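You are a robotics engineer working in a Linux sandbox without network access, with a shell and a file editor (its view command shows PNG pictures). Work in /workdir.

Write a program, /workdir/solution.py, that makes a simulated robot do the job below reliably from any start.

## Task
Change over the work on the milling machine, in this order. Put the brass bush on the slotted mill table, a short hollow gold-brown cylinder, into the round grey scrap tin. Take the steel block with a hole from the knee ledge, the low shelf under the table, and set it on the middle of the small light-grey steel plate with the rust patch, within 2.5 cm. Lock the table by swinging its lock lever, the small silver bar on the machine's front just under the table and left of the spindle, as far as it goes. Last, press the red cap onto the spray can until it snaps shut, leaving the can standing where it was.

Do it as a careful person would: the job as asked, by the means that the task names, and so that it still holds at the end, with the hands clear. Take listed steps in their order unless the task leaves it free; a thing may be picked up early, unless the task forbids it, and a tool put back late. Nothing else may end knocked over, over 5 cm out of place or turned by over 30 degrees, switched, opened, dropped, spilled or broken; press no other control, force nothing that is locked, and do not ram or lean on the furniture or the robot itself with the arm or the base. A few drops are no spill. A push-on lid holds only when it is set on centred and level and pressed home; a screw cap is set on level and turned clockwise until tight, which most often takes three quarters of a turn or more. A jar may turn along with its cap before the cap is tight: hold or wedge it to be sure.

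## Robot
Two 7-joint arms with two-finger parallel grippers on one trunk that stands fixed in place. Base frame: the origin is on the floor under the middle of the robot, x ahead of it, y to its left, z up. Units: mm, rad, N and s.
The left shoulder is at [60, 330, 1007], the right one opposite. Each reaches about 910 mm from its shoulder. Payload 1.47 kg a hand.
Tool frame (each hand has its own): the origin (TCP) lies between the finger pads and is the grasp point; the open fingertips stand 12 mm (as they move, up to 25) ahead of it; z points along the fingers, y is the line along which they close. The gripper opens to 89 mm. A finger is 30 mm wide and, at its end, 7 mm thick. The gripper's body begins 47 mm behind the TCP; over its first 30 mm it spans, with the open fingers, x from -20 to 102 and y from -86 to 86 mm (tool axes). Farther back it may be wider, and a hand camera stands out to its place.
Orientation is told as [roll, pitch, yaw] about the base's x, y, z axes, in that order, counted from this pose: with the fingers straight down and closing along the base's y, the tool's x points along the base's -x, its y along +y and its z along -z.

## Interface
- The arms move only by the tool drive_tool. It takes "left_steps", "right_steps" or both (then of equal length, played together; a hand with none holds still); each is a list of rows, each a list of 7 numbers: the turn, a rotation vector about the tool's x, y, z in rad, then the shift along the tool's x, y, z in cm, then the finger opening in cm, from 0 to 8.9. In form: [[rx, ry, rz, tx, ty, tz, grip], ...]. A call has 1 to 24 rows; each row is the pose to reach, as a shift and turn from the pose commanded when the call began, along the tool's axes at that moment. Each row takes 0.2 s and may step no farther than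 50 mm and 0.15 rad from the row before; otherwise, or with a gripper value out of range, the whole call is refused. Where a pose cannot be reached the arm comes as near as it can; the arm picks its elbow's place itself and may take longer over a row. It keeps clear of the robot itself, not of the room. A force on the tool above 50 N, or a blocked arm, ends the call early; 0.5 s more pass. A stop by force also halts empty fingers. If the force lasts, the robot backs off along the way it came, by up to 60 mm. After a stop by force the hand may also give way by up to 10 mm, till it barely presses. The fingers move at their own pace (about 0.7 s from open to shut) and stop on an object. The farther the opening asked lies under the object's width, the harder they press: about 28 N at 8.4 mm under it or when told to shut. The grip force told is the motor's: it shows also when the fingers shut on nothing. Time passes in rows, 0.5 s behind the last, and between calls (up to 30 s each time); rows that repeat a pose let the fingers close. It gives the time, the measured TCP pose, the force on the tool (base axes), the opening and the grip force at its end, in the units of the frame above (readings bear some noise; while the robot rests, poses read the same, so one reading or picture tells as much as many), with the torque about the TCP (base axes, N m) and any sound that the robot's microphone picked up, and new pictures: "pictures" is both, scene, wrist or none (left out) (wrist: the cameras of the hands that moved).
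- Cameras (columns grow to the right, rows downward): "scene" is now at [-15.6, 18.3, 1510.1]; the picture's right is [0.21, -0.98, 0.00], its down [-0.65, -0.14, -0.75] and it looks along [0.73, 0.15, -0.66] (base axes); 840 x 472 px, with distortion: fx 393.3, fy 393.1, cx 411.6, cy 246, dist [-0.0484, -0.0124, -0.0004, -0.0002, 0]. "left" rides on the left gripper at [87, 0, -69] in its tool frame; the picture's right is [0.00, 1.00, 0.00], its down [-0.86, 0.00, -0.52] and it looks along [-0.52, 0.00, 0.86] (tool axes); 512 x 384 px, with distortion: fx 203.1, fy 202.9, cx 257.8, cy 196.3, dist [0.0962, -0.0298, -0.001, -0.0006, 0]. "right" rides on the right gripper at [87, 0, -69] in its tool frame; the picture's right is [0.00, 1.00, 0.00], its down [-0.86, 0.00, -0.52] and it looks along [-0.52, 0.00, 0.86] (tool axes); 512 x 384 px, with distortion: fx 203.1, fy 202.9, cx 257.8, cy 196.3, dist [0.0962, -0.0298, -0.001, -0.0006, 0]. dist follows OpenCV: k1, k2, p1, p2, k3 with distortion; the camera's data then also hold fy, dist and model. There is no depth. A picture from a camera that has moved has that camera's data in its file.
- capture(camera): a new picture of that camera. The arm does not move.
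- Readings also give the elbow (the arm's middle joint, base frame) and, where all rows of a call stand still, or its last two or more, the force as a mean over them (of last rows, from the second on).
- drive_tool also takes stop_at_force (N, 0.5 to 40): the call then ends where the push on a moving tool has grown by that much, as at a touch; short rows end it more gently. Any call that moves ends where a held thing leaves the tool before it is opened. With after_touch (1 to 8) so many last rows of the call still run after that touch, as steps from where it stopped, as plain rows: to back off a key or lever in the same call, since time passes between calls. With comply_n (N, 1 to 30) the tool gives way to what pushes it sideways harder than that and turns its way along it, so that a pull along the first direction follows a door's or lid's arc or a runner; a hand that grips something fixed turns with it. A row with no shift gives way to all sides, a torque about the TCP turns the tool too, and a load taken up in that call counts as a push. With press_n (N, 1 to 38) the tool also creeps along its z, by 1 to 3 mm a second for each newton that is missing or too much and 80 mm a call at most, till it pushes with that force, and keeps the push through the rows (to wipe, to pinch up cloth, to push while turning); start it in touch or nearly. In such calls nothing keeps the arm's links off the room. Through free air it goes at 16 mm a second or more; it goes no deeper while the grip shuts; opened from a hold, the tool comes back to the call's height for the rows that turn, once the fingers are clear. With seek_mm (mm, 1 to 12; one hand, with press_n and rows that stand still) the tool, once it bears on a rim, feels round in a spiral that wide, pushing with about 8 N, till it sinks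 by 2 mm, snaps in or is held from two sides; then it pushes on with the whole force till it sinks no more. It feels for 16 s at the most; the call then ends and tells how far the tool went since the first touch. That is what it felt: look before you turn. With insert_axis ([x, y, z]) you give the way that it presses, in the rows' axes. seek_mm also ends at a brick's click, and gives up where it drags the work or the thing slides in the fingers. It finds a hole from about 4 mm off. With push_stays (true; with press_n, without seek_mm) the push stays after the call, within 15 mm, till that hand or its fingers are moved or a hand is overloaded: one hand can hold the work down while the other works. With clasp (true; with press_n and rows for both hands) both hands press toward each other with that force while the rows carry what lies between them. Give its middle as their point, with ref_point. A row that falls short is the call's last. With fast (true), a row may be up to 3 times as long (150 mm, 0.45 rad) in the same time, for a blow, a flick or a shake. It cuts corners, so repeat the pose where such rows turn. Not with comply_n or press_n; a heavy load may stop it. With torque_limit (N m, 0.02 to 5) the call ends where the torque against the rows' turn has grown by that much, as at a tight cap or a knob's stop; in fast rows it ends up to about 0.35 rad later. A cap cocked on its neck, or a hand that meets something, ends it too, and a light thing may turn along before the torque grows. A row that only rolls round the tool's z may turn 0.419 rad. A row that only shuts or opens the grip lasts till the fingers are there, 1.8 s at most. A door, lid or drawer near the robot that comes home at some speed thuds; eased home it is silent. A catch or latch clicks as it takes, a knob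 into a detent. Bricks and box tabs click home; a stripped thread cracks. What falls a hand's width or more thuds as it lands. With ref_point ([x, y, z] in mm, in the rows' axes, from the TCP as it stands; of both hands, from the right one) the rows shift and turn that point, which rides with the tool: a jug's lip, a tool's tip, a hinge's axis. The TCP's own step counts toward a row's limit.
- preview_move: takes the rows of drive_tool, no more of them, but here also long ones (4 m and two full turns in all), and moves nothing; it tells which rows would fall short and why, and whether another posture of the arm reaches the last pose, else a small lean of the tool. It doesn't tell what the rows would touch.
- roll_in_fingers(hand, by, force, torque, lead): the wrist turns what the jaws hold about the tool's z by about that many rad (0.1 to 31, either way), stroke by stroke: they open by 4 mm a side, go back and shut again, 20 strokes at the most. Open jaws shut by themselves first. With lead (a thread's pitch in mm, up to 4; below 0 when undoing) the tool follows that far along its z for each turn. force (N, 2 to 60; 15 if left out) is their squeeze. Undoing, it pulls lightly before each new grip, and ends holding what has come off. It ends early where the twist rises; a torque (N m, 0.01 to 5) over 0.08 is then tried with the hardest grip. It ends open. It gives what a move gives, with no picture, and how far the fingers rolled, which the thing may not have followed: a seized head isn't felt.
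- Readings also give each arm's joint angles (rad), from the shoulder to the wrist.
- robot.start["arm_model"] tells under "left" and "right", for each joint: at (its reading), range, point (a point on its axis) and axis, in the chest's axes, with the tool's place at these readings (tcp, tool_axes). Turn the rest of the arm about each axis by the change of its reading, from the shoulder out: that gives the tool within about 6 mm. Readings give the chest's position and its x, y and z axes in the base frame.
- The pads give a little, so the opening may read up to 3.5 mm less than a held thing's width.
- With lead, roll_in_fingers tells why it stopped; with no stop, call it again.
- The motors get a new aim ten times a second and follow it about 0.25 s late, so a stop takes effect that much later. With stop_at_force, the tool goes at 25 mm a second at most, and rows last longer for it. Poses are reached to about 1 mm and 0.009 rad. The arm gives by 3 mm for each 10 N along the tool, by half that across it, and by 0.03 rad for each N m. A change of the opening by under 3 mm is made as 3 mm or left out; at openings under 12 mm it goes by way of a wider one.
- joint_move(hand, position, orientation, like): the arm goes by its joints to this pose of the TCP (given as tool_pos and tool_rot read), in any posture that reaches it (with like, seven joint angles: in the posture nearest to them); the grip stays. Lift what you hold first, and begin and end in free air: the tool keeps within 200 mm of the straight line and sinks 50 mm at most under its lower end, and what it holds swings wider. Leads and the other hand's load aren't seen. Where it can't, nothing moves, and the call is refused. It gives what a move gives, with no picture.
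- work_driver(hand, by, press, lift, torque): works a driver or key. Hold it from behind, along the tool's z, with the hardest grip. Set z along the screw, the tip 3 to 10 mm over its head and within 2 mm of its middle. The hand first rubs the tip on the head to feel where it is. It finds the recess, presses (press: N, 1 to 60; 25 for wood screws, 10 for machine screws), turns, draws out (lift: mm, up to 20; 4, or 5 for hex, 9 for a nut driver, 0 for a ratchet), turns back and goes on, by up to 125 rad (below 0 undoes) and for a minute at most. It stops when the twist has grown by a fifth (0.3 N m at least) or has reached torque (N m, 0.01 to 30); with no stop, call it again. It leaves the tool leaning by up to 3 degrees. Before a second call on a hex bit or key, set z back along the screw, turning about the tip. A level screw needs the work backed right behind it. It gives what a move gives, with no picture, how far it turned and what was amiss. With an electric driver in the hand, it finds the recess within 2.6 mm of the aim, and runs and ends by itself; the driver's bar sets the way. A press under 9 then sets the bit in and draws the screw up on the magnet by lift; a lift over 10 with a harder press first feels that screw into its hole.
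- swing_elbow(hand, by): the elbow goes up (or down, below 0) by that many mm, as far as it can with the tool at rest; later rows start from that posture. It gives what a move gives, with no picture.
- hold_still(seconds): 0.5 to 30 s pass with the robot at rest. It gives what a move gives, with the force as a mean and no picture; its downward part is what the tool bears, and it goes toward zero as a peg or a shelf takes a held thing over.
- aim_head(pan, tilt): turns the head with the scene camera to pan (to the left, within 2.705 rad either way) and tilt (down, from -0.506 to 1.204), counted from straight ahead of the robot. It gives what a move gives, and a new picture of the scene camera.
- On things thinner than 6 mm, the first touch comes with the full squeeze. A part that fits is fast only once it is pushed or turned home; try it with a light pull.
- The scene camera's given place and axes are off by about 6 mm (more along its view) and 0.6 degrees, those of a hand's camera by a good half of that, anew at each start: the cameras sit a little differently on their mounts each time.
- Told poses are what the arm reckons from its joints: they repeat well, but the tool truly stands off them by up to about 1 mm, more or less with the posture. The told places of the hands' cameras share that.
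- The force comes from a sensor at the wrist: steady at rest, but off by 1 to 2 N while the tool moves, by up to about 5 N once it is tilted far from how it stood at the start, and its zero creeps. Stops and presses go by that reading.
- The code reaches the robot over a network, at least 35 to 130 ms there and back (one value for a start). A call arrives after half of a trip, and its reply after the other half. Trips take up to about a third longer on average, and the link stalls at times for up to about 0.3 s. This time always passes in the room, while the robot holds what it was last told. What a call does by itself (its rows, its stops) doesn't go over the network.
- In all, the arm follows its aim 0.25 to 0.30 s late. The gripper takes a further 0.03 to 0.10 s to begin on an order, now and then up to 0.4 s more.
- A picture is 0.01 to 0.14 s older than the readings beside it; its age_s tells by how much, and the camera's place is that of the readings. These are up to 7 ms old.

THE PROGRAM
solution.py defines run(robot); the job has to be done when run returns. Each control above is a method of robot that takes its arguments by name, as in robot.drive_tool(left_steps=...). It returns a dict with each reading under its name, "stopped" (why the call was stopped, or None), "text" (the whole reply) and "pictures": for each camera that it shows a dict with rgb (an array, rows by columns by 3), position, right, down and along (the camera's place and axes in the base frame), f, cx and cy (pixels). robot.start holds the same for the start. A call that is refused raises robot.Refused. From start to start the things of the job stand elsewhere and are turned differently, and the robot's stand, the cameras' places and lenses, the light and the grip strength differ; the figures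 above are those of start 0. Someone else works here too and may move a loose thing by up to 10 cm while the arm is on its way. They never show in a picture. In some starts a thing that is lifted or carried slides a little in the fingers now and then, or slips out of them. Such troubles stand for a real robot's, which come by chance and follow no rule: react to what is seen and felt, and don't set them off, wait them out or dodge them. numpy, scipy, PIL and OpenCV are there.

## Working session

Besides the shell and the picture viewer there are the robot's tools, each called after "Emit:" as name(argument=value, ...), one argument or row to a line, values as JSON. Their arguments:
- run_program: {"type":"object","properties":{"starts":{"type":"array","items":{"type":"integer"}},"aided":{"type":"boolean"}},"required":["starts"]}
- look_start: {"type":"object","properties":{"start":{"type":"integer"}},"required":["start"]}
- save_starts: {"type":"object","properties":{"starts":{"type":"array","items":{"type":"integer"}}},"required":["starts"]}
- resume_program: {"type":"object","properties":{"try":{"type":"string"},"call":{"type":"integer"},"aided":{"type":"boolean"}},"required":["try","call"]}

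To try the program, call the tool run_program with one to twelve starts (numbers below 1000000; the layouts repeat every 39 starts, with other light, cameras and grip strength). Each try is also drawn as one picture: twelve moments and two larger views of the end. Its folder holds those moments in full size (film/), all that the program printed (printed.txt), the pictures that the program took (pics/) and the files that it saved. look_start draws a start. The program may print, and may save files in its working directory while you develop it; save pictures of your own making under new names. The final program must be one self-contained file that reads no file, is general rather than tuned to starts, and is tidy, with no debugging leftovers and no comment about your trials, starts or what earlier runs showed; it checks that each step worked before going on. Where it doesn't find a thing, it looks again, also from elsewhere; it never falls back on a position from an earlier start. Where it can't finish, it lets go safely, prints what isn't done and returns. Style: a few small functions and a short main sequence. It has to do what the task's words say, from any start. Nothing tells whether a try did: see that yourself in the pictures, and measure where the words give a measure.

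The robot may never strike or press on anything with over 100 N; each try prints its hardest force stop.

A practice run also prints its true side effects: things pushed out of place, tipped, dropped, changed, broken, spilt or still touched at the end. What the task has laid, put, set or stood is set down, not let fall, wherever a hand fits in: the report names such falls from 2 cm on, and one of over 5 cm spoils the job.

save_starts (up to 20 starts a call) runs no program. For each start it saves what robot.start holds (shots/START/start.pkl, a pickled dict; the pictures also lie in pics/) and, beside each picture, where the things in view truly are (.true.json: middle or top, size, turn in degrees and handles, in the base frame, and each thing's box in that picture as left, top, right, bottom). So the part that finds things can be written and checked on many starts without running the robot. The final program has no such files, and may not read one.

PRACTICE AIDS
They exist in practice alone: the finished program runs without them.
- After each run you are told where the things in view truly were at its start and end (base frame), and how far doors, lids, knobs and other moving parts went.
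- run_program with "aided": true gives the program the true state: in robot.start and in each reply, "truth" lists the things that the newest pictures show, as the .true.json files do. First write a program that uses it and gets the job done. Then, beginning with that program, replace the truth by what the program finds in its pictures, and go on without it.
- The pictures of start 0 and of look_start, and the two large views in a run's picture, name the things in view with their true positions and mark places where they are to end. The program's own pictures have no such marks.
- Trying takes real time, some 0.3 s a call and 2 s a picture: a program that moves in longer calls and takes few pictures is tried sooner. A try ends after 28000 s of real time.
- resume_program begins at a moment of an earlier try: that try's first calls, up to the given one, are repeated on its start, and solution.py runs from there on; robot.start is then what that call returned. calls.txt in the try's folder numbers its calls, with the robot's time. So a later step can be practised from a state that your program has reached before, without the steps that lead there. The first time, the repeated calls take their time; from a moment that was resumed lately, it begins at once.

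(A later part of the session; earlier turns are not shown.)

```bash
cd /workdir; cat > tab.py <<'E'
import json,pickle,glob
import numpy as np
def truth(s):
    d={}
    for c in ('scene','left','right'):
        for t in json.load(open(f'shots/{s}/pics/000_{c}.true.json'))['things']:
            d.setdefault(t['name'],t)
    return d
if __name__=='__main__':
    names=set()
    for s in range(40):
        names|=set(truth(s))
    print(names)
    for n in sorted(names):
        print('==',n)
        for s in range(40):
            t=truth(s).get(n)
            if t is None: print(s,None); continue
            if n in('mains switch','speed dial','quill lock lever','quill') and s>3: continue
            print(s,*[t[k] for k in ('centre','size','yaw','foot_top_z','handles','axis','pivot','now','shut_open') if k in t])
E
python3 tab.py
```

```text
{'spindle', 'steel plate', 'lid', 'speed dial', 'start button', 'half-chamfered steel block', 'mains switch', 'quill lock lever', 'feed lever', 'mill table', 'flat file', 'saddle lock lever', 'stop button', 'scrap tin', 'blind bush', 'table lock lever', 'penetrating oil can', 'steel slug', 'quill'}
== blind bush
0 [665.0, 235.0, 978.0] [42.0, 42.0, 45.0] -90.0 [956.0, 1001.0]
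1 [665.0, 233.0, 978.0] [42.0, 42.0, 45.0] -90.0 [956.0, 1001.0]
2 [665.0, 253.0, 978.0] [42.0, 42.0, 45.0] -90.0 [956.0, 1001.0]
3 [615.0, 296.0, 978.0] [42.0, 42.0, 45.0] -90.0 [956.0, 1001.0]
4 [715.0, 247.0, 978.0] [42.0, 42.0, 45.0] -90.0 [956.0, 1001.0]
5 [715.0, 176.0, 978.0] [42.0, 42.0, 45.0] -90.0 [956.0, 1001.0]
6 [715.0, 246.0, 978.0] [42.0, 42.0, 45.0] -90.0 [956.0, 1001.0]
7 [608.0, -311.0, 978.0] [42.0, 42.0, 45.0] -135.0 [956.0, 1001.0]
8 [665.0, 184.0, 978.0] [42.0, 42.0, 45.0] -90.0 [956.0, 1001.0]
9 [665.0, 279.0, 978.0] [42.0, 42.0, 45.0] -90.0 [956.0, 1001.0]
10 [602.0, 206.0, 978.0] [42.0, 42.0, 45.0] -90.0 [956.0, 1001.0]
11 [665.0, 303.0, 978.0] [42.0, 42.0, 45.0] -90.0 [956.0, 1001.0]
12 [665.0, 254.0, 978.0] [42.0, 42.0, 45.0] -90.0 [956.0, 1001.0]
13 [665.0, 242.0, 978.0] [42.0, 42.0, 45.0] -90.0 [956.0, 1001.0]
14 [665.0, 233.0, 978.0] [42.0, 42.0, 45.0] -90.0 [956.0, 1001.0]
15 [665.0, 230.0, 978.0] [42.0, 42.0, 45.0] -90.0 [956.0, 1001.0]
16 [665.0, 227.0, 978.0] [42.0, 42.0, 45.0] -90.0 [956.0, 1001.0]
17 [615.0, 287.0, 978.0] [42.0, 42.0, 45.0] -90.0 [956.0, 1001.0]
18 [615.0, 274.0, 978.0] [42.0, 42.0, 45.0] -90.0 [956.0, 1001.0]
19 [615.0, 305.0, 978.0] [42.0, 42.0, 45.0] -90.0 [956.0, 1001.0]
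20 [643.0, -298.0, 978.0] [42.0, 42.0, 45.0] -135.0 [956.0, 1001.0]
21 [665.0, 252.0, 978.0] [42.0, 42.0, 45.0] -90.0 [956.0, 1001.0]
22 [565.0, 238.0, 978.0] [42.0, 42.0, 45.0] -90.0 [956.0, 1001.0]
23 [765.0, 227.0, 978.0] [42.0, 42.0, 45.0] -90.0 [956.0, 1001.0]
24 [601.0, 256.0, 978.0] [42.0, 42.0, 45.0] -90.0 [956.0, 1001.0]
25 [665.0, 178.0, 978.0] [42.0, 42.0, 45.0] -90.0 [956.0, 1001.0]
26 [665.0, 304.0, 978.0] [42.0, 42.0, 45.0] -90.0 [956.0, 1001.0]
27 [665.0, 180.0, 978.0] [42.0, 42.0, 45.0] -90.0 [956.0, 1001.0]
28 [665.0, 303.0, 978.0] [42.0, 42.0, 45.0] -90.0 [956.0, 1001.0]
29 [665.0, 245.0, 978.0] [42.0, 42.0, 45.0] -90.0 [956.0, 1001.0]
30 [665.0, 303.0, 978.0] [42.0, 42.0, 45.0] -90.0 [956.0, 1001.0]
31 [715.0, 225.0, 978.0] [42.0, 42.0, 45.0] -90.0 [956.0, 1001.0]
32 [615.0, 246.0, 978.0] [42.0, 42.0, 45.0] -90.0 [956.0, 1001.0]
33 [665.0, 185.0, 978.0] [42.0, 42.0, 45.0] -90.0 [956.0, 1001.0]
34 [715.0, 172.0, 978.0] [42.0, 42.0, 45.0] -90.0 [956.0, 1001.0]
35 [715.0, 252.0, 978.0] [42.0, 42.0, 45.0] -90.0 [956.0, 1001.0]
36 [665.0, 246.0, 978.0] [42.0, 42.0, 45.0] -90.0 [956.0, 1001.0]
37 [615.0, 238.0, 978.0] [42.0, 42.0, 45.0] -90.0 [956.0, 1001.0]
38 [615.0, 251.0, 978.0] [42.0, 42.0, 45.0] -90.0 [956.0, 1001.0]
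39 [665.0, 235.0, 978.0] [42.0, 42.0, 45.0] -90.0 [956.0, 1001.0]
== feed lever
0 None
1 None
2 None
3 None
4 None
5 None
6 None
7 [205.0, -696.0, 1587.0] [[34.0, -685.0, 1703.0]] [-0.71, -0.71, 0.0] [423.0, -708.0, 1440.0] -0.0 [0.0, 66.0]
8 None
9 None
10 None
11 None
12 None
13 None
14 None
15 None
16 None
17 None
18 None
19 None
20 None
21 None
22 None
23 None
24 None
25 None
26 None
27 None
28 None
29 None
30 None
31 None
32 None
33 None
34 None
35 None
36 None
37 None
38 None
39 None
== flat file
0 None
1 None
2 None
3 None
4 None
5 None
6 None
7 None
8 None
9 None
10 None
11 None
12 None
13 None
14 None
15 None
16 None
17 None
18 None
19 [681.0, -326.0, 947.0] [28.0, 355.0, 28.0] -94.0 [926.0, 968.0]
20 None
21 None
22 None
23 None
24 None
25 None
26 None
27 None
28 None
29 None
30 None
31 None
32 None
33 None
34 None
35 None
36 None
37 None
38 [681.0, -376.0, 947.0] [28.0, 355.0, 28.0] -94.0 [926.0, 968.0]
39 None
== half-chamfered steel block
0 [509.0, 170.0, 746.0] [42.0, 42.0, 36.0] -115.0 [728.0, 764.0]
1 [519.0, 174.0, 746.0] [42.0, 42.0, 36.0] -45.0 [728.0, 764.0]
2 [492.0, 165.0, 746.0] [42.0, 42.0, 36.0] -76.0 [728.0, 764.0]
3 [475.0, 221.0, 746.0] [42.0, 42.0, 36.0] 58.0 [728.0, 764.0]
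4 [542.0, 165.0, 746.0] [42.0, 42.0, 36.0] -76.0 [728.0, 764.0]
5 [586.0, 174.0, 747.0] [42.0, 42.0, 36.0] -38.0 [728.0, 767.0]
6 [584.0, 166.0, 747.0] [42.0, 42.0, 36.0] -88.0 [728.0, 767.0]
7 [498.0, -260.0, 746.0] [42.0, 42.0, 36.0] 143.0 [728.0, 764.0]
8 [492.0, 165.0, 746.0] [42.0, 42.0, 36.0] -76.0 [728.0, 764.0]
9 [515.0, 223.0, 746.0] [42.0, 42.0, 36.0] 92.0 [728.0, 764.0]
10 [492.0, 165.0, 746.0] [42.0, 42.0, 36.0] -76.0 [728.0, 764.0]
11 [492.0, 215.0, 746.0] [42.0, 42.0, 36.0] -76.0 [728.0, 764.0]
12 [532.0, 170.0, 747.0] [42.0, 42.0, 36.0] 63.0 [728.0, 767.0]
13 [492.0, 165.0, 746.0] [42.0, 42.0, 36.0] -76.0 [728.0, 764.0]
14 [542.0, 173.0, 747.0] [42.0, 42.0, 36.0] 33.0 [728.0, 767.0]
15 [524.0, 175.0, 746.0] [42.0, 42.0, 36.0] -75.0 [728.0, 764.0]
16 [520.0, 172.0, 746.0] [42.0, 42.0, 36.0] 81.0 [728.0, 764.0]
17 [442.0, 215.0, 746.0] [42.0, 42.0, 36.0] -76.0 [728.0, 764.0]
18 [455.0, 225.0, 746.0] [42.0, 42.0, 36.0] -115.0 [728.0, 764.0]
19 [486.0, 224.0, 747.0] [42.0, 42.0, 36.0] -123.0 [728.0, 767.0]
20 [465.0, -231.0, 746.0] [42.0, 42.0, 36.0] -121.0 [728.0, 764.0]
21 [492.0, 165.0, 746.0] [42.0, 42.0, 36.0] -76.0 [728.0, 764.0]
22 [441.0, 173.0, 747.0] [42.0, 42.0, 36.0] 152.0 [728.0, 767.0]
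23 [579.0, 167.0, 746.0] [42.0, 42.0, 36.0] -174.0 [728.0, 764.0]
24 [492.0, 215.0, 746.0] [42.0, 42.0, 36.0] -76.0 [728.0, 764.0]
25 [503.0, 177.0, 746.0] [42.0, 42.0, 36.0] 12.0 [728.0, 764.0]
26 [492.0, 215.0, 746.0] [42.0, 42.0, 36.0] -76.0 [728.0, 764.0]
27 [523.0, 168.0, 747.0] [42.0, 42.0, 36.0] 10.0 [728.0, 767.0]
28 [492.0, 215.0, 746.0] [42.0, 42.0, 36.0] -76.0 [728.0, 764.0]
29 [492.0, 165.0, 746.0] [42.0, 42.0, 36.0] -76.0 [728.0, 764.0]
30 [492.0, 215.0, 746.0] [42.0, 42.0, 36.0] -76.0 [728.0, 764.0]
31 [542.0, 215.0, 746.0] [42.0, 42.0, 36.0] -76.0 [728.0, 764.0]
32 [487.0, 169.0, 747.0] [42.0, 42.0, 36.0] 95.0 [728.0, 767.0]
33 [535.0, 168.0, 747.0] [42.0, 42.0, 36.0] -81.0 [728.0, 767.0]
34 [542.0, 165.0, 746.0] [42.0, 42.0, 36.0] -76.0 [728.0, 764.0]
35 [582.0, 168.0, 747.0] [42.0, 42.0, 36.0] -96.0 [728.0, 767.0]
36 [468.0, 171.0, 746.0] [42.0, 42.0, 36.0] 2.0 [728.0, 764.0]
37 [442.0, 165.0, 746.0] [42.0, 42.0, 36.0] -76.0 [728.0, 764.0]
38 [442.0, 165.0, 746.0] [42.0, 42.0, 36.0] -76.0 [728.0, 764.0]
39 [509.0, 170.0, 746.0] [42.0, 42.0, 36.0] -115.0 [728.0, 764.0]
== lid
0 [605.0, -130.0, 963.0] [66.0, 66.0, 46.0] -90.0 [940.0, 985.0]
1 [605.0, -130.0, 963.0] [66.0, 66.0, 46.0] -90.0 [940.0, 985.0]
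2 [605.0, -130.0, 963.0] [66.0, 66.0, 46.0] -90.0 [940.0, 985.0]
3 [555.0, -80.0, 963.0] [66.0, 66.0, 46.0] -90.0 [940.0, 985.0]
4 [655.0, -130.0, 963.0] [66.0, 66.0, 46.0] -90.0 [940.0, 985.0]
5 [655.0, -130.0, 963.0] [66.0, 66.0, 46.0] -90.0 [940.0, 985.0]
6 [655.0, -130.0, 963.0] [66.0, 66.0, 46.0] -90.0 [940.0, 985.0]
7 [371.0, -555.0, 963.0] [66.0, 66.0, 46.0] -135.0 [940.0, 985.0]
8 [605.0, -130.0, 963.0] [66.0, 66.0, 46.0] -90.0 [940.0, 985.0]
9 [605.0, -80.0, 963.0] [66.0, 66.0, 46.0] -90.0 [940.0, 985.0]
10 [605.0, -130.0, 963.0] [66.0, 66.0, 46.0] -90.0 [940.0, 985.0]
11 [605.0, -80.0, 963.0] [66.0, 66.0, 46.0] -90.0 [940.0, 985.0]
12 [605.0, -130.0, 963.0] [66.0, 66.0, 46.0] -90.0 [940.0, 985.0]
13 [605.0, -130.0, 963.0] [66.0, 66.0, 46.0] -90.0 [940.0, 985.0]
14 [605.0, -130.0, 963.0] [66.0, 66.0, 46.0] -90.0 [940.0, 985.0]
15 [605.0, -130.0, 963.0] [66.0, 66.0, 46.0] -90.0 [940.0, 985.0]
16 [605.0, -130.0, 963.0] [66.0, 66.0, 46.0] -90.0 [940.0, 985.0]
17 [555.0, -80.0, 963.0] [66.0, 66.0, 46.0] -90.0 [940.0, 985.0]
18 [555.0, -80.0, 963.0] [66.0, 66.0, 46.0] -90.0 [940.0, 985.0]
19 [555.0, -80.0, 963.0] [66.0, 66.0, 46.0] -90.0 [940.0, 985.0]
20 [336.0, -520.0, 963.0] [66.0, 66.0, 46.0] -135.0 [940.0, 985.0]
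21 [605.0, -130.0, 963.0] [66.0, 66.0, 46.0] -90.0 [940.0, 985.0]
22 [505.0, -130.0, 963.0] [66.0, 66.0, 46.0] -90.0 [940.0, 985.0]
23 [705.0, -130.0, 963.0] [66.0, 66.0, 46.0] -90.0 [940.0, 985.0]
24 [605.0, -80.0, 963.0] [66.0, 66.0, 46.0] -90.0 [940.0, 985.0]
25 [605.0, -130.0, 963.0] [66.0, 66.0, 46.0] -90.0 [940.0, 985.0]
26 [605.0, -80.0, 963.0] [66.0, 66.0, 46.0] -90.0 [940.0, 985.0]
27 [605.0, -130.0, 963.0] [66.0, 66.0, 46.0] -90.0 [940.0, 985.0]
28 [605.0, -80.0, 963.0] [66.0, 66.0, 46.0] -90.0 [940.0, 985.0]
29 [605.0, -130.0, 963.0] [66.0, 66.0, 46.0] -90.0 [940.0, 985.0]
30 [605.0, -80.0, 963.0] [66.0, 66.0, 46.0] -90.0 [940.0, 985.0]
31 None
32 [555.0, -130.0, 963.0] [66.0, 66.0, 46.0] -90.0 [940.0, 985.0]
33 [605.0, -130.0, 963.0] [66.0, 66.0, 46.0] -90.0 [940.0, 985.0]
34 [655.0, -130.0, 963.0] [66.0, 66.0, 46.0] -90.0 [940.0, 985.0]
35 None
36 [605.0, -130.0, 963.0] [66.0, 66.0, 46.0] -90.0 [940.0, 985.0]
37 [555.0, -130.0, 963.0] [66.0, 66.0, 46.0] -90.0 [940.0, 985.0]
38 [555.0, -130.0, 963.0] [66.0, 66.0, 46.0] -90.0 [940.0, 985.0]
39 [605.0, -130.0, 963.0] [66.0, 66.0, 46.0] -90.0 [940.0, 985.0]
== mains switch
0 [558.0, -25.0, 1422.0] [[551.0, -25.0, 1422.0]] [1.0, 0.0, 0.0] [565.0, -25.0, 1422.0] 90.0 [0.0, 90.0]
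1 [558.0, -25.0, 1422.0] [[551.0, -25.0, 1422.0]] [1.0, 0.0, 0.0] [565.0, -25.0, 1422.0] 90.0 [0.0, 90.0]
2 [558.0, -25.0, 1422.0] [[551.0, -25.0, 1422.0]] [1.0, 0.0, 0.0] [565.0, -25.0, 1422.0] 90.0 [0.0, 90.0]
3 None
5 None
8 None
12 None
13 None
14 None
19 None
21 None
22 None
24 None
25 None
34 None
35 None
36 None
37 None
== mill table
0 None
1 None
2 None
3 None
4 None
5 None
6 None
7 None
8 None
9 None
10 None
11 None
12 None
13 None
14 None
15 None
16 None
17 None
18 None
19 [649.0, 104.0, 911.0] [0.0, -1.0, 0.0] 0.0 [-60.0, 60.0]
20 None
21 None
22 None
23 None
24 None
25 None
26 None
27 None
28 None
29 None
30 None
31 None
32 None
33 None
34 None
35 None
36 None
37 [649.0, 54.0, 911.0] [0.0, -1.0, 0.0] 0.0 [-60.0, 60.0]
38 [649.0, 54.0, 911.0] [0.0, -1.0, 0.0] 0.0 [-60.0, 60.0]
39 None
== penetrating oil can
0 [745.0, -270.0, 1021.0] [66.0, 66.0, 162.0] -165.0 [940.0, 1101.0]
1 [746.0, -201.0, 1021.0] [66.0, 66.0, 162.0] 77.0 [940.0, 1101.0]
2 [642.0, -286.0, 1021.0] [66.0, 66.0, 162.0] -100.0 [940.0, 1101.0]
3 [661.0, -236.0, 1021.0] [66.0, 66.0, 162.0] -113.0 [940.0, 1101.0]
4 [666.0, -289.0, 1021.0] [66.0, 66.0, 162.0] -159.0 [940.0, 1101.0]
5 [665.0, -257.0, 1021.0] [66.0, 66.0, 162.0] -63.0 [940.0, 1101.0]
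6 [759.0, -216.0, 1021.0] [66.0, 66.0, 162.0] 97.0 [940.0, 1101.0]
7 [367.0, -755.0, 1021.0] [66.0, 66.0, 162.0] 83.0 [940.0, 1102.0]
8 [637.0, -278.0, 1021.0] [66.0, 66.0, 162.0] 108.0 [940.0, 1101.0]
9 [766.0, -192.0, 1021.0] [66.0, 66.0, 162.0] -163.0 [940.0, 1101.0]
10 [713.0, -165.0, 1021.0] [66.0, 66.0, 162.0] 113.0 [940.0, 1101.0]
11 [777.0, -120.0, 1021.0] [66.0, 66.0, 162.0] -150.0 [940.0, 1101.0]
12 [708.0, -255.0, 1021.0] [66.0, 66.0, 162.0] 174.0 [940.0, 1101.0]
13 [694.0, -276.0, 1021.0] [66.0, 66.0, 162.0] -155.0 [940.0, 1101.0]
14 [633.0, -223.0, 1021.0] [66.0, 66.0, 162.0] 125.0 [940.0, 1101.0]
15 [643.0, -238.0, 1021.0] [66.0, 66.0, 162.0] 80.0 [940.0, 1101.0]
16 [621.0, -224.0, 1021.0] [66.0, 66.0, 162.0] 177.0 [940.0, 1101.0]
17 [633.0, -194.0, 1021.0] [66.0, 66.0, 162.0] -162.0 [940.0, 1101.0]
18 [536.0, -174.0, 1021.0] [66.0, 66.0, 162.0] -162.0 [940.0, 1101.0]
19 [637.0, -260.0, 1021.0] [66.0, 66.0, 162.0] 0.0 [940.0, 1101.0]
20 [298.0, -620.0, 1021.0] [66.0, 66.0, 162.0] -94.0 [940.0, 1102.0]
21 [755.0, -186.0, 1021.0] [66.0, 66.0, 162.0] -116.0 [940.0, 1101.0]
22 [691.0, -286.0, 1021.0] [66.0, 66.0, 162.0] 93.0 [940.0, 1101.0]
23 [725.0, -228.0, 1021.0] [66.0, 66.0, 162.0] -68.0 [940.0, 1101.0]
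24 [708.0, -178.0, 1021.0] [66.0, 66.0, 162.0] 28.0 [940.0, 1101.0]
25 [703.0, -215.0, 1021.0] [66.0, 66.0, 162.0] 21.0 [940.0, 1101.0]
26 [646.0, -222.0, 1021.0] [66.0, 66.0, 162.0] -69.0 [940.0, 1102.0]
27 [772.0, -205.0, 1021.0] [66.0, 66.0, 162.0] 47.0 [940.0, 1101.0]
28 [587.0, -176.0, 1021.0] [66.0, 66.0, 162.0] 140.0 [940.0, 1101.0]
29 [744.0, -265.0, 1021.0] [66.0, 66.0, 162.0] -57.0 [940.0, 1101.0]
30 [679.0, -245.0, 1021.0] [66.0, 66.0, 162.0] 29.0 [940.0, 1101.0]
31 [796.0, -159.0, 1021.0] [66.0, 66.0, 162.0] 160.0 [940.0, 1101.0]
32 [693.0, -218.0, 1021.0] [66.0, 66.0, 162.0] 54.0 [940.0, 1101.0]
33 [756.0, -235.0, 1021.0] [66.0, 66.0, 162.0] -154.0 [940.0, 1101.0]
34 [669.0, -277.0, 1021.0] [66.0, 66.0, 162.0] -75.0 [940.0, 1101.0]
35 [811.0, -266.0, 1021.0] [66.0, 66.0, 162.0] -53.0 [940.0, 1101.0]
36 [757.0, -243.0, 1021.0] [66.0, 66.0, 162.0] 172.0 [940.0, 1101.0]
37 [698.0, -287.0, 1021.0] [66.0, 66.0, 162.0] -97.0 [940.0, 1101.0]
38 [664.0, -153.0, 1021.0] [66.0, 66.0, 162.0] -154.0 [940.0, 1101.0]
39 [745.0, -270.0, 1021.0] [66.0, 66.0, 162.0] -165.0 [940.0, 1101.0]
== quill
0 [725.0, 30.0, 1292.0] [0.0, 0.0, -1.0] -0.0 [0.0, 60.0]
1 [725.0, 30.0, 1292.0] [0.0, 0.0, -1.0] -0.0 [0.0, 60.0]
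2 [725.0, 30.0, 1292.0] [0.0, 0.0, -1.0] -0.0 [0.0, 60.0]
3 [675.0, 80.0, 1292.0] [0.0, 0.0, -1.0] -0.0 [0.0, 60.0]
4 None
23 None
31 None
34 None
35 None
== quill lock lever
0 [693.0, -98.0, 1332.0] [[635.0, -117.0, 1390.0]] [0.0, -1.0, 0.0] [700.0, -115.0, 1325.0] 0.0 [0.0, 80.0]
1 [693.0, -98.0, 1332.0] [[635.0, -117.0, 1390.0]] [0.0, -1.0, 0.0] [700.0, -115.0, 1325.0] 0.0 [0.0, 80.0]
2 [693.0, -98.0, 1332.0] [[635.0, -117.0, 1390.0]] [0.0, -1.0, 0.0] [700.0, -115.0, 1325.0] 0.0 [0.0, 80.0]
3 [643.0, -48.0, 1332.0] [[585.0, -67.0, 1390.0]] [0.0, -1.0, 0.0] [650.0, -65.0, 1325.0] 0.0 [0.0, 80.0]
7 None
12 None
13 None
18 None
20 None
24 None
28 None
== saddle lock lever
0 None
1 None
2 None
3 None
4 None
5 None
6 None
7 None
8 None
9 [563.0, -122.0, 805.0] [[533.0, -122.0, 837.0]] [1.0, 0.0, 0.0] [570.0, -122.0, 795.0] 0.0 [0.0, 70.0]
10 None
11 None
12 None
13 None
14 None
15 None
16 None
17 None
18 None
19 [513.0, -122.0, 805.0] [[483.0, -122.0, 837.0]] [1.0, 0.0, 0.0] [520.0, -122.0, 795.0] 0.0 [0.0, 70.0]
20 None
21 None
22 None
23 None
24 [563.0, -122.0, 805.0] [[533.0, -122.0, 837.0]] [1.0, 0.0, 0.0] [570.0, -122.0, 795.0] 0.0 [0.0, 70.0]
25 None
26 None
27 None
28 None
29 None
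30 None
31 None
32 None
33 None
34 None
35 None
36 None
37 [513.0, -172.0, 805.0] [[483.0, -172.0, 837.0]] [1.0, 0.0, 0.0] [520.0, -172.0, 795.0] 0.0 [0.0, 70.0]
38 [513.0, -172.0, 805.0] [[483.0, -172.0, 837.0]] [1.0, 0.0, 0.0] [520.0, -172.0, 795.0] 0.0 [0.0, 70.0]
39 None
== scrap tin
0 [684.0, 383.0, 970.0] [86.0, 84.0, 60.0] -37.0 [940.0, 1000.0]
1 [589.0, 386.0, 970.0] [86.0, 84.0, 60.0] -102.0 [940.0, 1000.0]
2 [714.0, 394.0, 970.0] [86.0, 84.0, 60.0] -170.0 [940.0, 1000.0]
3 [595.0, 444.0, 970.0] [86.0, 84.0, 60.0] -90.0 [940.0, 1000.0]
4 [795.0, 377.0, 970.0] [86.0, 84.0, 60.0] 18.0 [940.0, 1000.0]
5 [759.0, 377.0, 970.0] [86.0, 84.0, 60.0] 163.0 [940.0, 1000.0]
6 [735.0, 395.0, 970.0] [86.0, 84.0, 60.0] -180.0 [940.0, 1000.0]
7 [733.0, -246.0, 970.0] [86.0, 84.0, 60.0] -157.0 [940.0, 1000.0]
8 [589.0, 367.0, 970.0] [86.0, 84.0, 60.0] 171.0 [940.0, 1000.0]
9 [650.0, 446.0, 970.0] [86.0, 84.0, 60.0] 178.0 [940.0, 1000.0]
10 [587.0, 401.0, 970.0] [86.0, 84.0, 60.0] -173.0 [940.0, 1000.0]
11 [645.0, 451.0, 970.0] [86.0, 84.0, 60.0] -90.0 [940.0, 1000.0]
12 [645.0, 403.0, 970.0] [86.0, 84.0, 60.0] -90.0 [940.0, 1000.0]
13 [643.0, 384.0, 970.0] [86.0, 84.0, 60.0] 30.0 [940.0, 1000.0]
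14 [708.0, 398.0, 970.0] [86.0, 84.0, 60.0] 101.0 [940.0, 1000.0]
15 [682.0, 366.0, 970.0] [86.0, 84.0, 60.0] -140.0 [940.0, 1000.0]
16 [713.0, 375.0, 970.0] [86.0, 84.0, 60.0] 97.0 [940.0, 1000.0]
17 [637.0, 401.0, 970.0] [86.0, 84.0, 60.0] 179.0 [940.0, 1000.0]
18 [660.0, 433.0, 970.0] [86.0, 84.0, 60.0] 174.0 [940.0, 1000.0]
19 [595.0, 453.0, 970.0] [86.0, 84.0, 60.0] -90.0 [940.0, 1000.0]
20 [825.0, -264.0, 970.0] [86.0, 84.0, 60.0] -48.0 [940.0, 1000.0]
21 [645.0, 400.0, 970.0] [86.0, 84.0, 60.0] -90.0 [940.0, 1000.0]
22 [609.0, 368.0, 970.0] [86.0, 84.0, 60.0] -171.0 [940.0, 1000.0]
23 [745.0, 376.0, 970.0] [86.0, 84.0, 60.0] -90.0 [940.0, 1000.0]
24 [621.0, 387.0, 970.0] [86.0, 84.0, 60.0] -99.0 [940.0, 1000.0]
25 [621.0, 301.0, 970.0] [86.0, 84.0, 60.0] 173.0 [940.0, 1000.0]
26 [648.0, 414.0, 970.0] [86.0, 84.0, 60.0] 92.0 [940.0, 1000.0]
27 [685.0, 345.0, 970.0] [86.0, 84.0, 60.0] -160.0 [940.0, 1000.0]
28 [751.0, 433.0, 970.0] [86.0, 84.0, 60.0] 20.0 [940.0, 1000.0]
29 [645.0, 394.0, 970.0] [86.0, 84.0, 60.0] -90.0 [940.0, 1000.0]
30 [645.0, 452.0, 970.0] [86.0, 84.0, 60.0] -90.0 [940.0, 1000.0]
31 [636.0, 436.0, 970.0] [86.0, 84.0, 60.0] -8.0 [940.0, 1000.0]
32 [593.0, 364.0, 970.0] [86.0, 84.0, 60.0] 15.0 [940.0, 1000.0]
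33 [647.0, 348.0, 970.0] [86.0, 84.0, 60.0] -98.0 [940.0, 1000.0]
34 [798.0, 388.0, 970.0] [86.0, 84.0, 60.0] -128.0 [940.0, 1000.0]
35 [761.0, 399.0, 970.0] [86.0, 84.0, 60.0] 96.0 [940.0, 1000.0]
36 [706.0, 389.0, 970.0] [86.0, 84.0, 60.0] 40.0 [940.0, 1000.0]
37 [692.0, 376.0, 970.0] [86.0, 84.0, 60.0] -82.0 [940.0, 1000.0]
38 [663.0, 373.0, 970.0] [86.0, 84.0, 60.0] -15.0 [940.0, 1000.0]
39 [684.0, 383.0, 970.0] [86.0, 84.0, 60.0] -37.0 [940.0, 1000.0]
== speed dial
0 [558.0, -25.0, 1475.0] [[551.0, -25.0, 1475.0]] [1.0, 0.0, 0.0] [565.0, -25.0, 1475.0] 0.0 [-50.0, 50.0]
1 None
2 [558.0, -25.0, 1475.0] [[551.0, -25.0, 1475.0]] [1.0, 0.0, 0.0] [565.0, -25.0, 1475.0] 0.0 [-50.0, 50.0]
3 None
5 None
8 None
9 None
10 None
12 None
13 None
14 None
19 None
20 None
21 None
22 None
24 None
25 None
28 None
29 None
30 None
34 None
35 None
36 None
37 None
38 None
== spindle
0 [725.0, 30.0, 1168.0] [0.0, 0.0, -1.0] [725.0, 30.0, 1170.0] 0.0 [0.0, 360.0]
1 [725.0, 30.0, 1168.0] [0.0, 0.0, -1.0] [725.0, 30.0, 1170.0] 0.0 [0.0, 360.0]
2 [725.0, 30.0, 1168.0] [0.0, 0.0, -1.0] [725.0, 30.0, 1170.0] 0.0 [0.0, 360.0]
3 [675.0, 80.0, 1168.0] [0.0, 0.0, -1.0] [675.0, 80.0, 1170.0] 0.0 [0.0, 360.0]
4 None
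5 [775.0, 30.0, 1168.0] [0.0, 0.0, -1.0] [775.0, 30.0, 1170.0] 0.0 [0.0, 360.0]
6 [775.0, 30.0, 1168.0] [0.0, 0.0, -1.0] [775.0, 30.0, 1170.0] 0.0 [0.0, 360.0]
7 [569.0, -527.0, 1168.0] [0.0, 0.0, -1.0] [569.0, -527.0, 1170.0] 0.0 [0.0, 360.0]
8 [725.0, 30.0, 1168.0] [0.0, 0.0, -1.0] [725.0, 30.0, 1170.0] 0.0 [0.0, 360.0]
9 [725.0, 80.0, 1168.0] [0.0, 0.0, -1.0] [725.0, 80.0, 1170.0] 0.0 [0.0, 360.0]
10 [725.0, 30.0, 1168.0] [0.0, 0.0, -1.0] [725.0, 30.0, 1170.0] 0.0 [0.0, 360.0]
11 [725.0, 80.0, 1168.0] [0.0, 0.0, -1.0] [725.0, 80.0, 1170.0] 0.0 [0.0, 360.0]
12 None
13 [725.0, 30.0, 1168.0] [0.0, 0.0, -1.0] [725.0, 30.0, 1170.0] 0.0 [0.0, 360.0]
14 [725.0, 30.0, 1168.0] [0.0, 0.0, -1.0] [725.0, 30.0, 1170.0] 0.0 [0.0, 360.0]
15 [725.0, 30.0, 1168.0] [0.0, 0.0, -1.0] [725.0, 30.0, 1170.0] 0.0 [0.0, 360.0]
16 [725.0, 30.0, 1168.0] [0.0, 0.0, -1.0] [725.0, 30.0, 1170.0] 0.0 [0.0, 360.0]
17 [675.0, 80.0, 1168.0] [0.0, 0.0, -1.0] [675.0, 80.0, 1170.0] 0.0 [0.0, 360.0]
18 [675.0, 80.0, 1168.0] [0.0, 0.0, -1.0] [675.0, 80.0, 1170.0] 0.0 [0.0, 360.0]
19 [675.0, 80.0, 1168.0] [0.0, 0.0, -1.0] [675.0, 80.0, 1170.0] 0.0 [0.0, 360.0]
20 [534.0, -491.0, 1168.0] [0.0, 0.0, -1.0] [534.0, -491.0, 1170.0] 0.0 [0.0, 360.0]
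21 [725.0, 30.0, 1168.0] [0.0, 0.0, -1.0] [725.0, 30.0, 1170.0] 0.0 [0.0, 360.0]
22 [625.0, 30.0, 1168.0] [0.0, 0.0, -1.0] [625.0, 30.0, 1170.0] 0.0 [0.0, 360.0]
23 None
24 [725.0, 80.0, 1168.0] [0.0, 0.0, -1.0] [725.0, 80.0, 1170.0] 0.0 [0.0, 360.0]
25 [725.0, 30.0, 1168.0] [0.0, 0.0, -1.0] [725.0, 30.0, 1170.0] 0.0 [0.0, 360.0]
26 [725.0, 80.0, 1168.0] [0.0, 0.0, -1.0] [725.0, 80.0, 1170.0] 0.0 [0.0, 360.0]
27 [725.0, 30.0, 1168.0] [0.0, 0.0, -1.0] [725.0, 30.0, 1170.0] 0.0 [0.0, 360.0]
28 [725.0, 80.0, 1168.0] [0.0, 0.0, -1.0] [725.0, 80.0, 1170.0] 0.0 [0.0, 360.0]
29 [725.0, 30.0, 1168.0] [0.0, 0.0, -1.0] [725.0, 30.0, 1170.0] 0.0 [0.0, 360.0]
30 [725.0, 80.0, 1168.0] [0.0, 0.0, -1.0] [725.0, 80.0, 1170.0] 0.0 [0.0, 360.0]
31 None
32 [675.0, 30.0, 1168.0] [0.0, 0.0, -1.0] [675.0, 30.0, 1170.0] 0.0 [0.0, 360.0]
33 [725.0, 30.0, 1168.0] [0.0, 0.0, -1.0] [725.0, 30.0, 1170.0] 0.0 [0.0, 360.0]
34 None
35 None
36 [725.0, 30.0, 1168.0] [0.0, 0.0, -1.0] [725.0, 30.0, 1170.0] 0.0 [0.0, 360.0]
37 [675.0, 30.0, 1168.0] [0.0, 0.0, -1.0] [675.0, 30.0, 1170.0] 0.0 [0.0, 360.0]
38 [675.0, 30.0, 1168.0] [0.0, 0.0, -1.0] [675.0, 30.0, 1170.0] 0.0 [0.0, 360.0]
39 [725.0, 30.0, 1168.0] [0.0, 0.0, -1.0] [725.0, 30.0, 1170.0] 0.0 [0.0, 360.0]
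== start button
0 None
1 None
2 None
3 None
4 None
5 None
6 None
7 None
8 None
9 None
10 None
11 None
12 None
13 None
14 None
15 None
16 [561.0, 5.0, 1540.0] [[553.0, 5.0, 1540.0]] [1.0, 0.0, 0.0] -0.0 [0.0, 5.0]
17 None
18 None
19 None
20 None
21 None
22 None
23 [661.0, 5.0, 1540.0] [[653.0, 5.0, 1540.0]] [1.0, 0.0, 0.0] -0.0 [0.0, 5.0]
24 None
25 None
26 None
27 None
28 None
29 None
30 None
31 [611.0, 55.0, 1540.0] [[603.0, 55.0, 1540.0]] [1.0, 0.0, 0.0] -0.0 [0.0, 5.0]
32 None
33 [561.0, 5.0, 1540.0] [[553.0, 5.0, 1540.0]] [1.0, 0.0, 0.0] -0.0 [0.0, 5.0]
34 None
35 None
36 None
37 None
38 None
39 None
== steel plate
0 [665.0, 235.0, 948.0] [100.0, 140.0, 16.0] -90.0 [940.0, 956.0]
1 [665.0, 233.0, 948.0] [100.0, 140.0, 16.0] -90.0 [940.0, 956.0]
2 [665.0, 253.0, 948.0] [100.0, 140.0, 16.0] -90.0 [940.0, 956.0]
3 [615.0, 296.0, 948.0] [100.0, 140.0, 16.0] -90.0 [940.0, 956.0]
4 [715.0, 247.0, 948.0] [100.0, 140.0, 16.0] -90.0 [940.0, 956.0]
5 [715.0, 176.0, 948.0] [100.0, 140.0, 16.0] -90.0 [940.0, 956.0]
6 [715.0, 246.0, 948.0] [100.0, 140.0, 16.0] -90.0 [940.0, 956.0]
7 [608.0, -311.0, 948.0] [100.0, 140.0, 16.0] -135.0 [940.0, 956.0]
8 [665.0, 184.0, 948.0] [100.0, 140.0, 16.0] -90.0 [940.0, 956.0]
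9 [665.0, 279.0, 948.0] [100.0, 140.0, 16.0] -90.0 [940.0, 956.0]
10 [602.0, 206.0, 948.0] [100.0, 140.0, 16.0] -90.0 [940.0, 956.0]
11 [665.0, 303.0, 948.0] [100.0, 140.0, 16.0] -90.0 [940.0, 956.0]
12 [665.0, 254.0, 948.0] [100.0, 140.0, 16.0] -90.0 [940.0, 956.0]
13 [665.0, 242.0, 948.0] [100.0, 140.0, 16.0] -90.0 [940.0, 956.0]
14 [665.0, 233.0, 948.0] [100.0, 140.0, 16.0] -90.0 [940.0, 956.0]
15 [665.0, 230.0, 948.0] [100.0, 140.0, 16.0] -90.0 [940.0, 956.0]
16 [665.0, 227.0, 948.0] [100.0, 140.0, 16.0] -90.0 [940.0, 956.0]
17 [615.0, 287.0, 948.0] [100.0, 140.0, 16.0] -90.0 [940.0, 956.0]
18 [615.0, 274.0, 948.0] [100.0, 140.0, 16.0] -90.0 [940.0, 956.0]
19 [615.0, 305.0, 948.0] [100.0, 140.0, 16.0] -90.0 [940.0, 956.0]
20 [643.0, -298.0, 948.0] [100.0, 140.0, 16.0] -135.0 [940.0, 956.0]
21 [665.0, 252.0, 948.0] [100.0, 140.0, 16.0] -90.0 [940.0, 956.0]
22 [565.0, 238.0, 948.0] [100.0, 140.0, 16.0] -90.0 [940.0, 956.0]
23 [765.0, 227.0, 948.0] [100.0, 140.0, 16.0] -90.0 [940.0, 956.0]
24 [601.0, 256.0, 948.0] [100.0, 140.0, 16.0] -90.0 [940.0, 956.0]
25 [665.0, 178.0, 948.0] [100.0, 140.0, 16.0] -90.0 [940.0, 956.0]
26 [665.0, 304.0, 948.0] [100.0, 140.0, 16.0] -90.0 [940.0, 956.0]
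27 [665.0, 180.0, 948.0] [100.0, 140.0, 16.0] -90.0 [940.0, 956.0]
28 [665.0, 303.0, 948.0] [100.0, 140.0, 16.0] -90.0 [940.0, 956.0]
29 [665.0, 245.0, 948.0] [100.0, 140.0, 16.0] -90.0 [940.0, 956.0]
30 [665.0, 303.0, 948.0] [100.0, 140.0, 16.0] -90.0 [940.0, 956.0]
31 [715.0, 225.0, 948.0] [100.0, 140.0, 16.0] -90.0 [940.0, 956.0]
32 [615.0, 246.0, 948.0] [100.0, 140.0, 16.0] -90.0 [940.0, 956.0]
33 [665.0, 185.0, 948.0] [100.0, 140.0, 16.0] -90.0 [940.0, 956.0]
34 [715.0, 172.0, 948.0] [100.0, 140.0, 16.0] -90.0 [940.0, 956.0]
35 [715.0, 252.0, 948.0] [100.0, 140.0, 16.0] -90.0 [940.0, 956.0]
36 [665.0, 246.0, 948.0] [100.0, 140.0, 16.0] -90.0 [940.0, 956.0]
37 [615.0, 238.0, 948.0] [100.0, 140.0, 16.0] -90.0 [940.0, 956.0]
38 [615.0, 251.0, 948.0] [100.0, 140.0, 16.0] -90.0 [940.0, 956.0]
39 [665.0, 235.0, 948.0] [100.0, 140.0, 16.0] -90.0 [940.0, 956.0]
== steel slug
0 None
1 None
2 None
3 None
4 None
5 None
6 None
7 None
8 [608.0, 364.0, 948.0] [18.0, 18.0, 8.0] 170.0 [944.0, 952.0]
9 None
10 None
11 None
12 None
13 None
14 None
15 None
16 None
17 None
18 None
19 None
20 None
21 None
22 None
23 None
24 None
25 None
26 None
27 None
28 None
29 None
30 None
31 None
32 None
33 None
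34 None
35 None
36 None
37 None
38 None
39 None
== stop button
0 None
1 None
2 None
3 None
4 None
5 None
6 None
7 None
8 None
9 None
10 None
11 None
12 None
13 None
14 None
15 None
16 [561.0, -55.0, 1540.0] [[553.0, -55.0, 1540.0]] [1.0, 0.0, 0.0] -0.0 [0.0, 5.0]
17 None
18 None
19 None
20 None
21 None
22 None
23 [661.0, -55.0, 1540.0] [[653.0, -55.0, 1540.0]] [1.0, 0.0, 0.0] -0.0 [0.0, 5.0]
24 None
25 None
26 None
27 None
28 None
29 None
30 None
31 [611.0, -5.0, 1540.0] [[603.0, -5.0, 1540.0]] [1.0, 0.0, 0.0] -0.0 [0.0, 5.0]
32 None
33 [561.0, -55.0, 1540.0] [[553.0, -55.0, 1540.0]] [1.0, 0.0, 0.0] -0.0 [0.0, 5.0]
34 None
35 None
36 None
37 None
38 None
39 None
== table lock lever
0 [570.0, 165.0, 815.0] [[561.0, 130.0, 815.0]] [1.0, 0.0, 0.0] [570.0, 175.0, 815.0] 0.0 [0.0, 70.0]
1 [570.0, 165.0, 815.0] [[561.0, 130.0, 815.0]] [1.0, 0.0, 0.0] [570.0, 175.0, 815.0] 0.0 [0.0, 70.0]
2 [570.0, 165.0, 815.0] [[561.0, 130.0, 815.0]] [1.0, 0.0, 0.0] [570.0, 175.0, 815.0] 0.0 [0.0, 70.0]
3 [520.0, 215.0, 815.0] [[511.0, 180.0, 815.0]] [1.0, 0.0, 0.0] [520.0, 225.0, 815.0] 0.0 [0.0, 70.0]
4 [620.0, 165.0, 815.0] [[611.0, 130.0, 815.0]] [1.0, 0.0, 0.0] [620.0, 175.0, 815.0] 0.0 [0.0, 70.0]
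5 [620.0, 165.0, 815.0] [[611.0, 130.0, 815.0]] [1.0, 0.0, 0.0] [620.0, 175.0, 815.0] 0.0 [0.0, 70.0]
6 [620.0, 165.0, 815.0] [[611.0, 130.0, 815.0]] [1.0, 0.0, 0.0] [620.0, 175.0, 815.0] 0.0 [0.0, 70.0]
7 [555.0, -322.0, 815.0] [[524.0, -340.0, 815.0]] [0.71, -0.71, 0.0] [562.0, -315.0, 815.0] 0.0 [0.0, 70.0]
8 [570.0, 165.0, 815.0] [[561.0, 130.0, 815.0]] [1.0, 0.0, 0.0] [570.0, 175.0, 815.0] 0.0 [0.0, 70.0]
9 [570.0, 215.0, 815.0] [[561.0, 180.0, 815.0]] [1.0, 0.0, 0.0] [570.0, 225.0, 815.0] 0.0 [0.0, 70.0]
10 [570.0, 165.0, 815.0] [[561.0, 130.0, 815.0]] [1.0, 0.0, 0.0] [570.0, 175.0, 815.0] 0.0 [0.0, 70.0]
11 [570.0, 215.0, 815.0] [[561.0, 180.0, 815.0]] [1.0, 0.0, 0.0] [570.0, 225.0, 815.0] 0.0 [0.0, 70.0]
12 [570.0, 165.0, 815.0] [[561.0, 130.0, 815.0]] [1.0, 0.0, 0.0] [570.0, 175.0, 815.0] 0.0 [0.0, 70.0]
13 [570.0, 165.0, 815.0] [[561.0, 130.0, 815.0]] [1.0, 0.0, 0.0] [570.0, 175.0, 815.0] 0.0 [0.0, 70.0]
14 [570.0, 165.0, 815.0] [[561.0, 130.0, 815.0]] [1.0, 0.0, 0.0] [570.0, 175.0, 815.0] 0.0 [0.0, 70.0]
15 [570.0, 165.0, 815.0] [[561.0, 130.0, 815.0]] [1.0, 0.0, 0.0] [570.0, 175.0, 815.0] 0.0 [0.0, 70.0]
16 [570.0, 165.0, 815.0] [[561.0, 130.0, 815.0]] [1.0, 0.0, 0.0] [570.0, 175.0, 815.0] 0.0 [0.0, 70.0]
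17 [520.0, 215.0, 815.0] [[511.0, 180.0, 815.0]] [1.0, 0.0, 0.0] [520.0, 225.0, 815.0] 0.0 [0.0, 70.0]
18 [520.0, 215.0, 815.0] [[511.0, 180.0, 815.0]] [1.0, 0.0, 0.0] [520.0, 225.0, 815.0] 0.0 [0.0, 70.0]
19 [520.0, 215.0, 815.0] [[511.0, 180.0, 815.0]] [1.0, 0.0, 0.0] [520.0, 225.0, 815.0] 0.0 [0.0, 70.0]
20 [520.0, -286.0, 815.0] [[489.0, -305.0, 815.0]] [0.71, -0.71, 0.0] [527.0, -279.0, 815.0] 0.0 [0.0, 70.0]
21 [570.0, 165.0, 815.0] [[561.0, 130.0, 815.0]] [1.0, 0.0, 0.0] [570.0, 175.0, 815.0] 0.0 [0.0, 70.0]
22 [470.0, 165.0, 815.0] [[461.0, 130.0, 815.0]] [1.0, 0.0, 0.0] [470.0, 175.0, 815.0] 0.0 [0.0, 70.0]
23 [670.0, 165.0, 815.0] [[661.0, 130.0, 815.0]] [1.0, 0.0, 0.0] [670.0, 175.0, 815.0] 0.0 [0.0, 70.0]
24 [570.0, 215.0, 815.0] [[561.0, 180.0, 815.0]] [1.0, 0.0, 0.0] [570.0, 225.0, 815.0] 0.0 [0.0, 70.0]
25 [570.0, 165.0, 815.0] [[561.0, 130.0, 815.0]] [1.0, 0.0, 0.0] [570.0, 175.0, 815.0] 0.0 [0.0, 70.0]
26 [570.0, 215.0, 815.0] [[561.0, 180.0, 815.0]] [1.0, 0.0, 0.0] [570.0, 225.0, 815.0] 0.0 [0.0, 70.0]
27 [570.0, 165.0, 815.0] [[561.0, 130.0, 815.0]] [1.0, 0.0, 0.0] [570.0, 175.0, 815.0] 0.0 [0.0, 70.0]
28 [570.0, 215.0, 815.0] [[561.0, 180.0, 815.0]] [1.0, 0.0, 0.0] [570.0, 225.0, 815.0] 0.0 [0.0, 70.0]
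29 [570.0, 165.0, 815.0] [[561.0, 130.0, 815.0]] [1.0, 0.0, 0.0] [570.0, 175.0, 815.0] 0.0 [0.0, 70.0]
30 [570.0, 215.0, 815.0] [[561.0, 180.0, 815.0]] [1.0, 0.0, 0.0] [570.0, 225.0, 815.0] 0.0 [0.0, 70.0]
31 [620.0, 215.0, 815.0] [[611.0, 180.0, 815.0]] [1.0, 0.0, 0.0] [620.0, 225.0, 815.0] 0.0 [0.0, 70.0]
32 [520.0, 165.0, 815.0] [[511.0, 130.0, 815.0]] [1.0, 0.0, 0.0] [520.0, 175.0, 815.0] 0.0 [0.0, 70.0]
33 [570.0, 165.0, 815.0] [[561.0, 130.0, 815.0]] [1.0, 0.0, 0.0] [570.0, 175.0, 815.0] 0.0 [0.0, 70.0]
34 [620.0, 165.0, 815.0] [[611.0, 130.0, 815.0]] [1.0, 0.0, 0.0] [620.0, 175.0, 815.0] 0.0 [0.0, 70.0]
35 [620.0, 165.0, 815.0] [[611.0, 130.0, 815.0]] [1.0, 0.0, 0.0] [620.0, 175.0, 815.0] 0.0 [0.0, 70.0]
36 [570.0, 165.0, 815.0] [[561.0, 130.0, 815.0]] [1.0, 0.0, 0.0] [570.0, 175.0, 815.0] 0.0 [0.0, 70.0]
37 [520.0, 165.0, 815.0] [[511.0, 130.0, 815.0]] [1.0, 0.0, 0.0] [520.0, 175.0, 815.0] 0.0 [0.0, 70.0]
38 [520.0, 165.0, 815.0] [[511.0, 130.0, 815.0]] [1.0, 0.0, 0.0] [520.0, 175.0, 815.0] 0.0 [0.0, 70.0]
39 [570.0, 165.0, 815.0] [[561.0, 130.0, 815.0]] [1.0, 0.0, 0.0] [570.0, 175.0, 815.0] 0.0 [0.0, 70.0]
```

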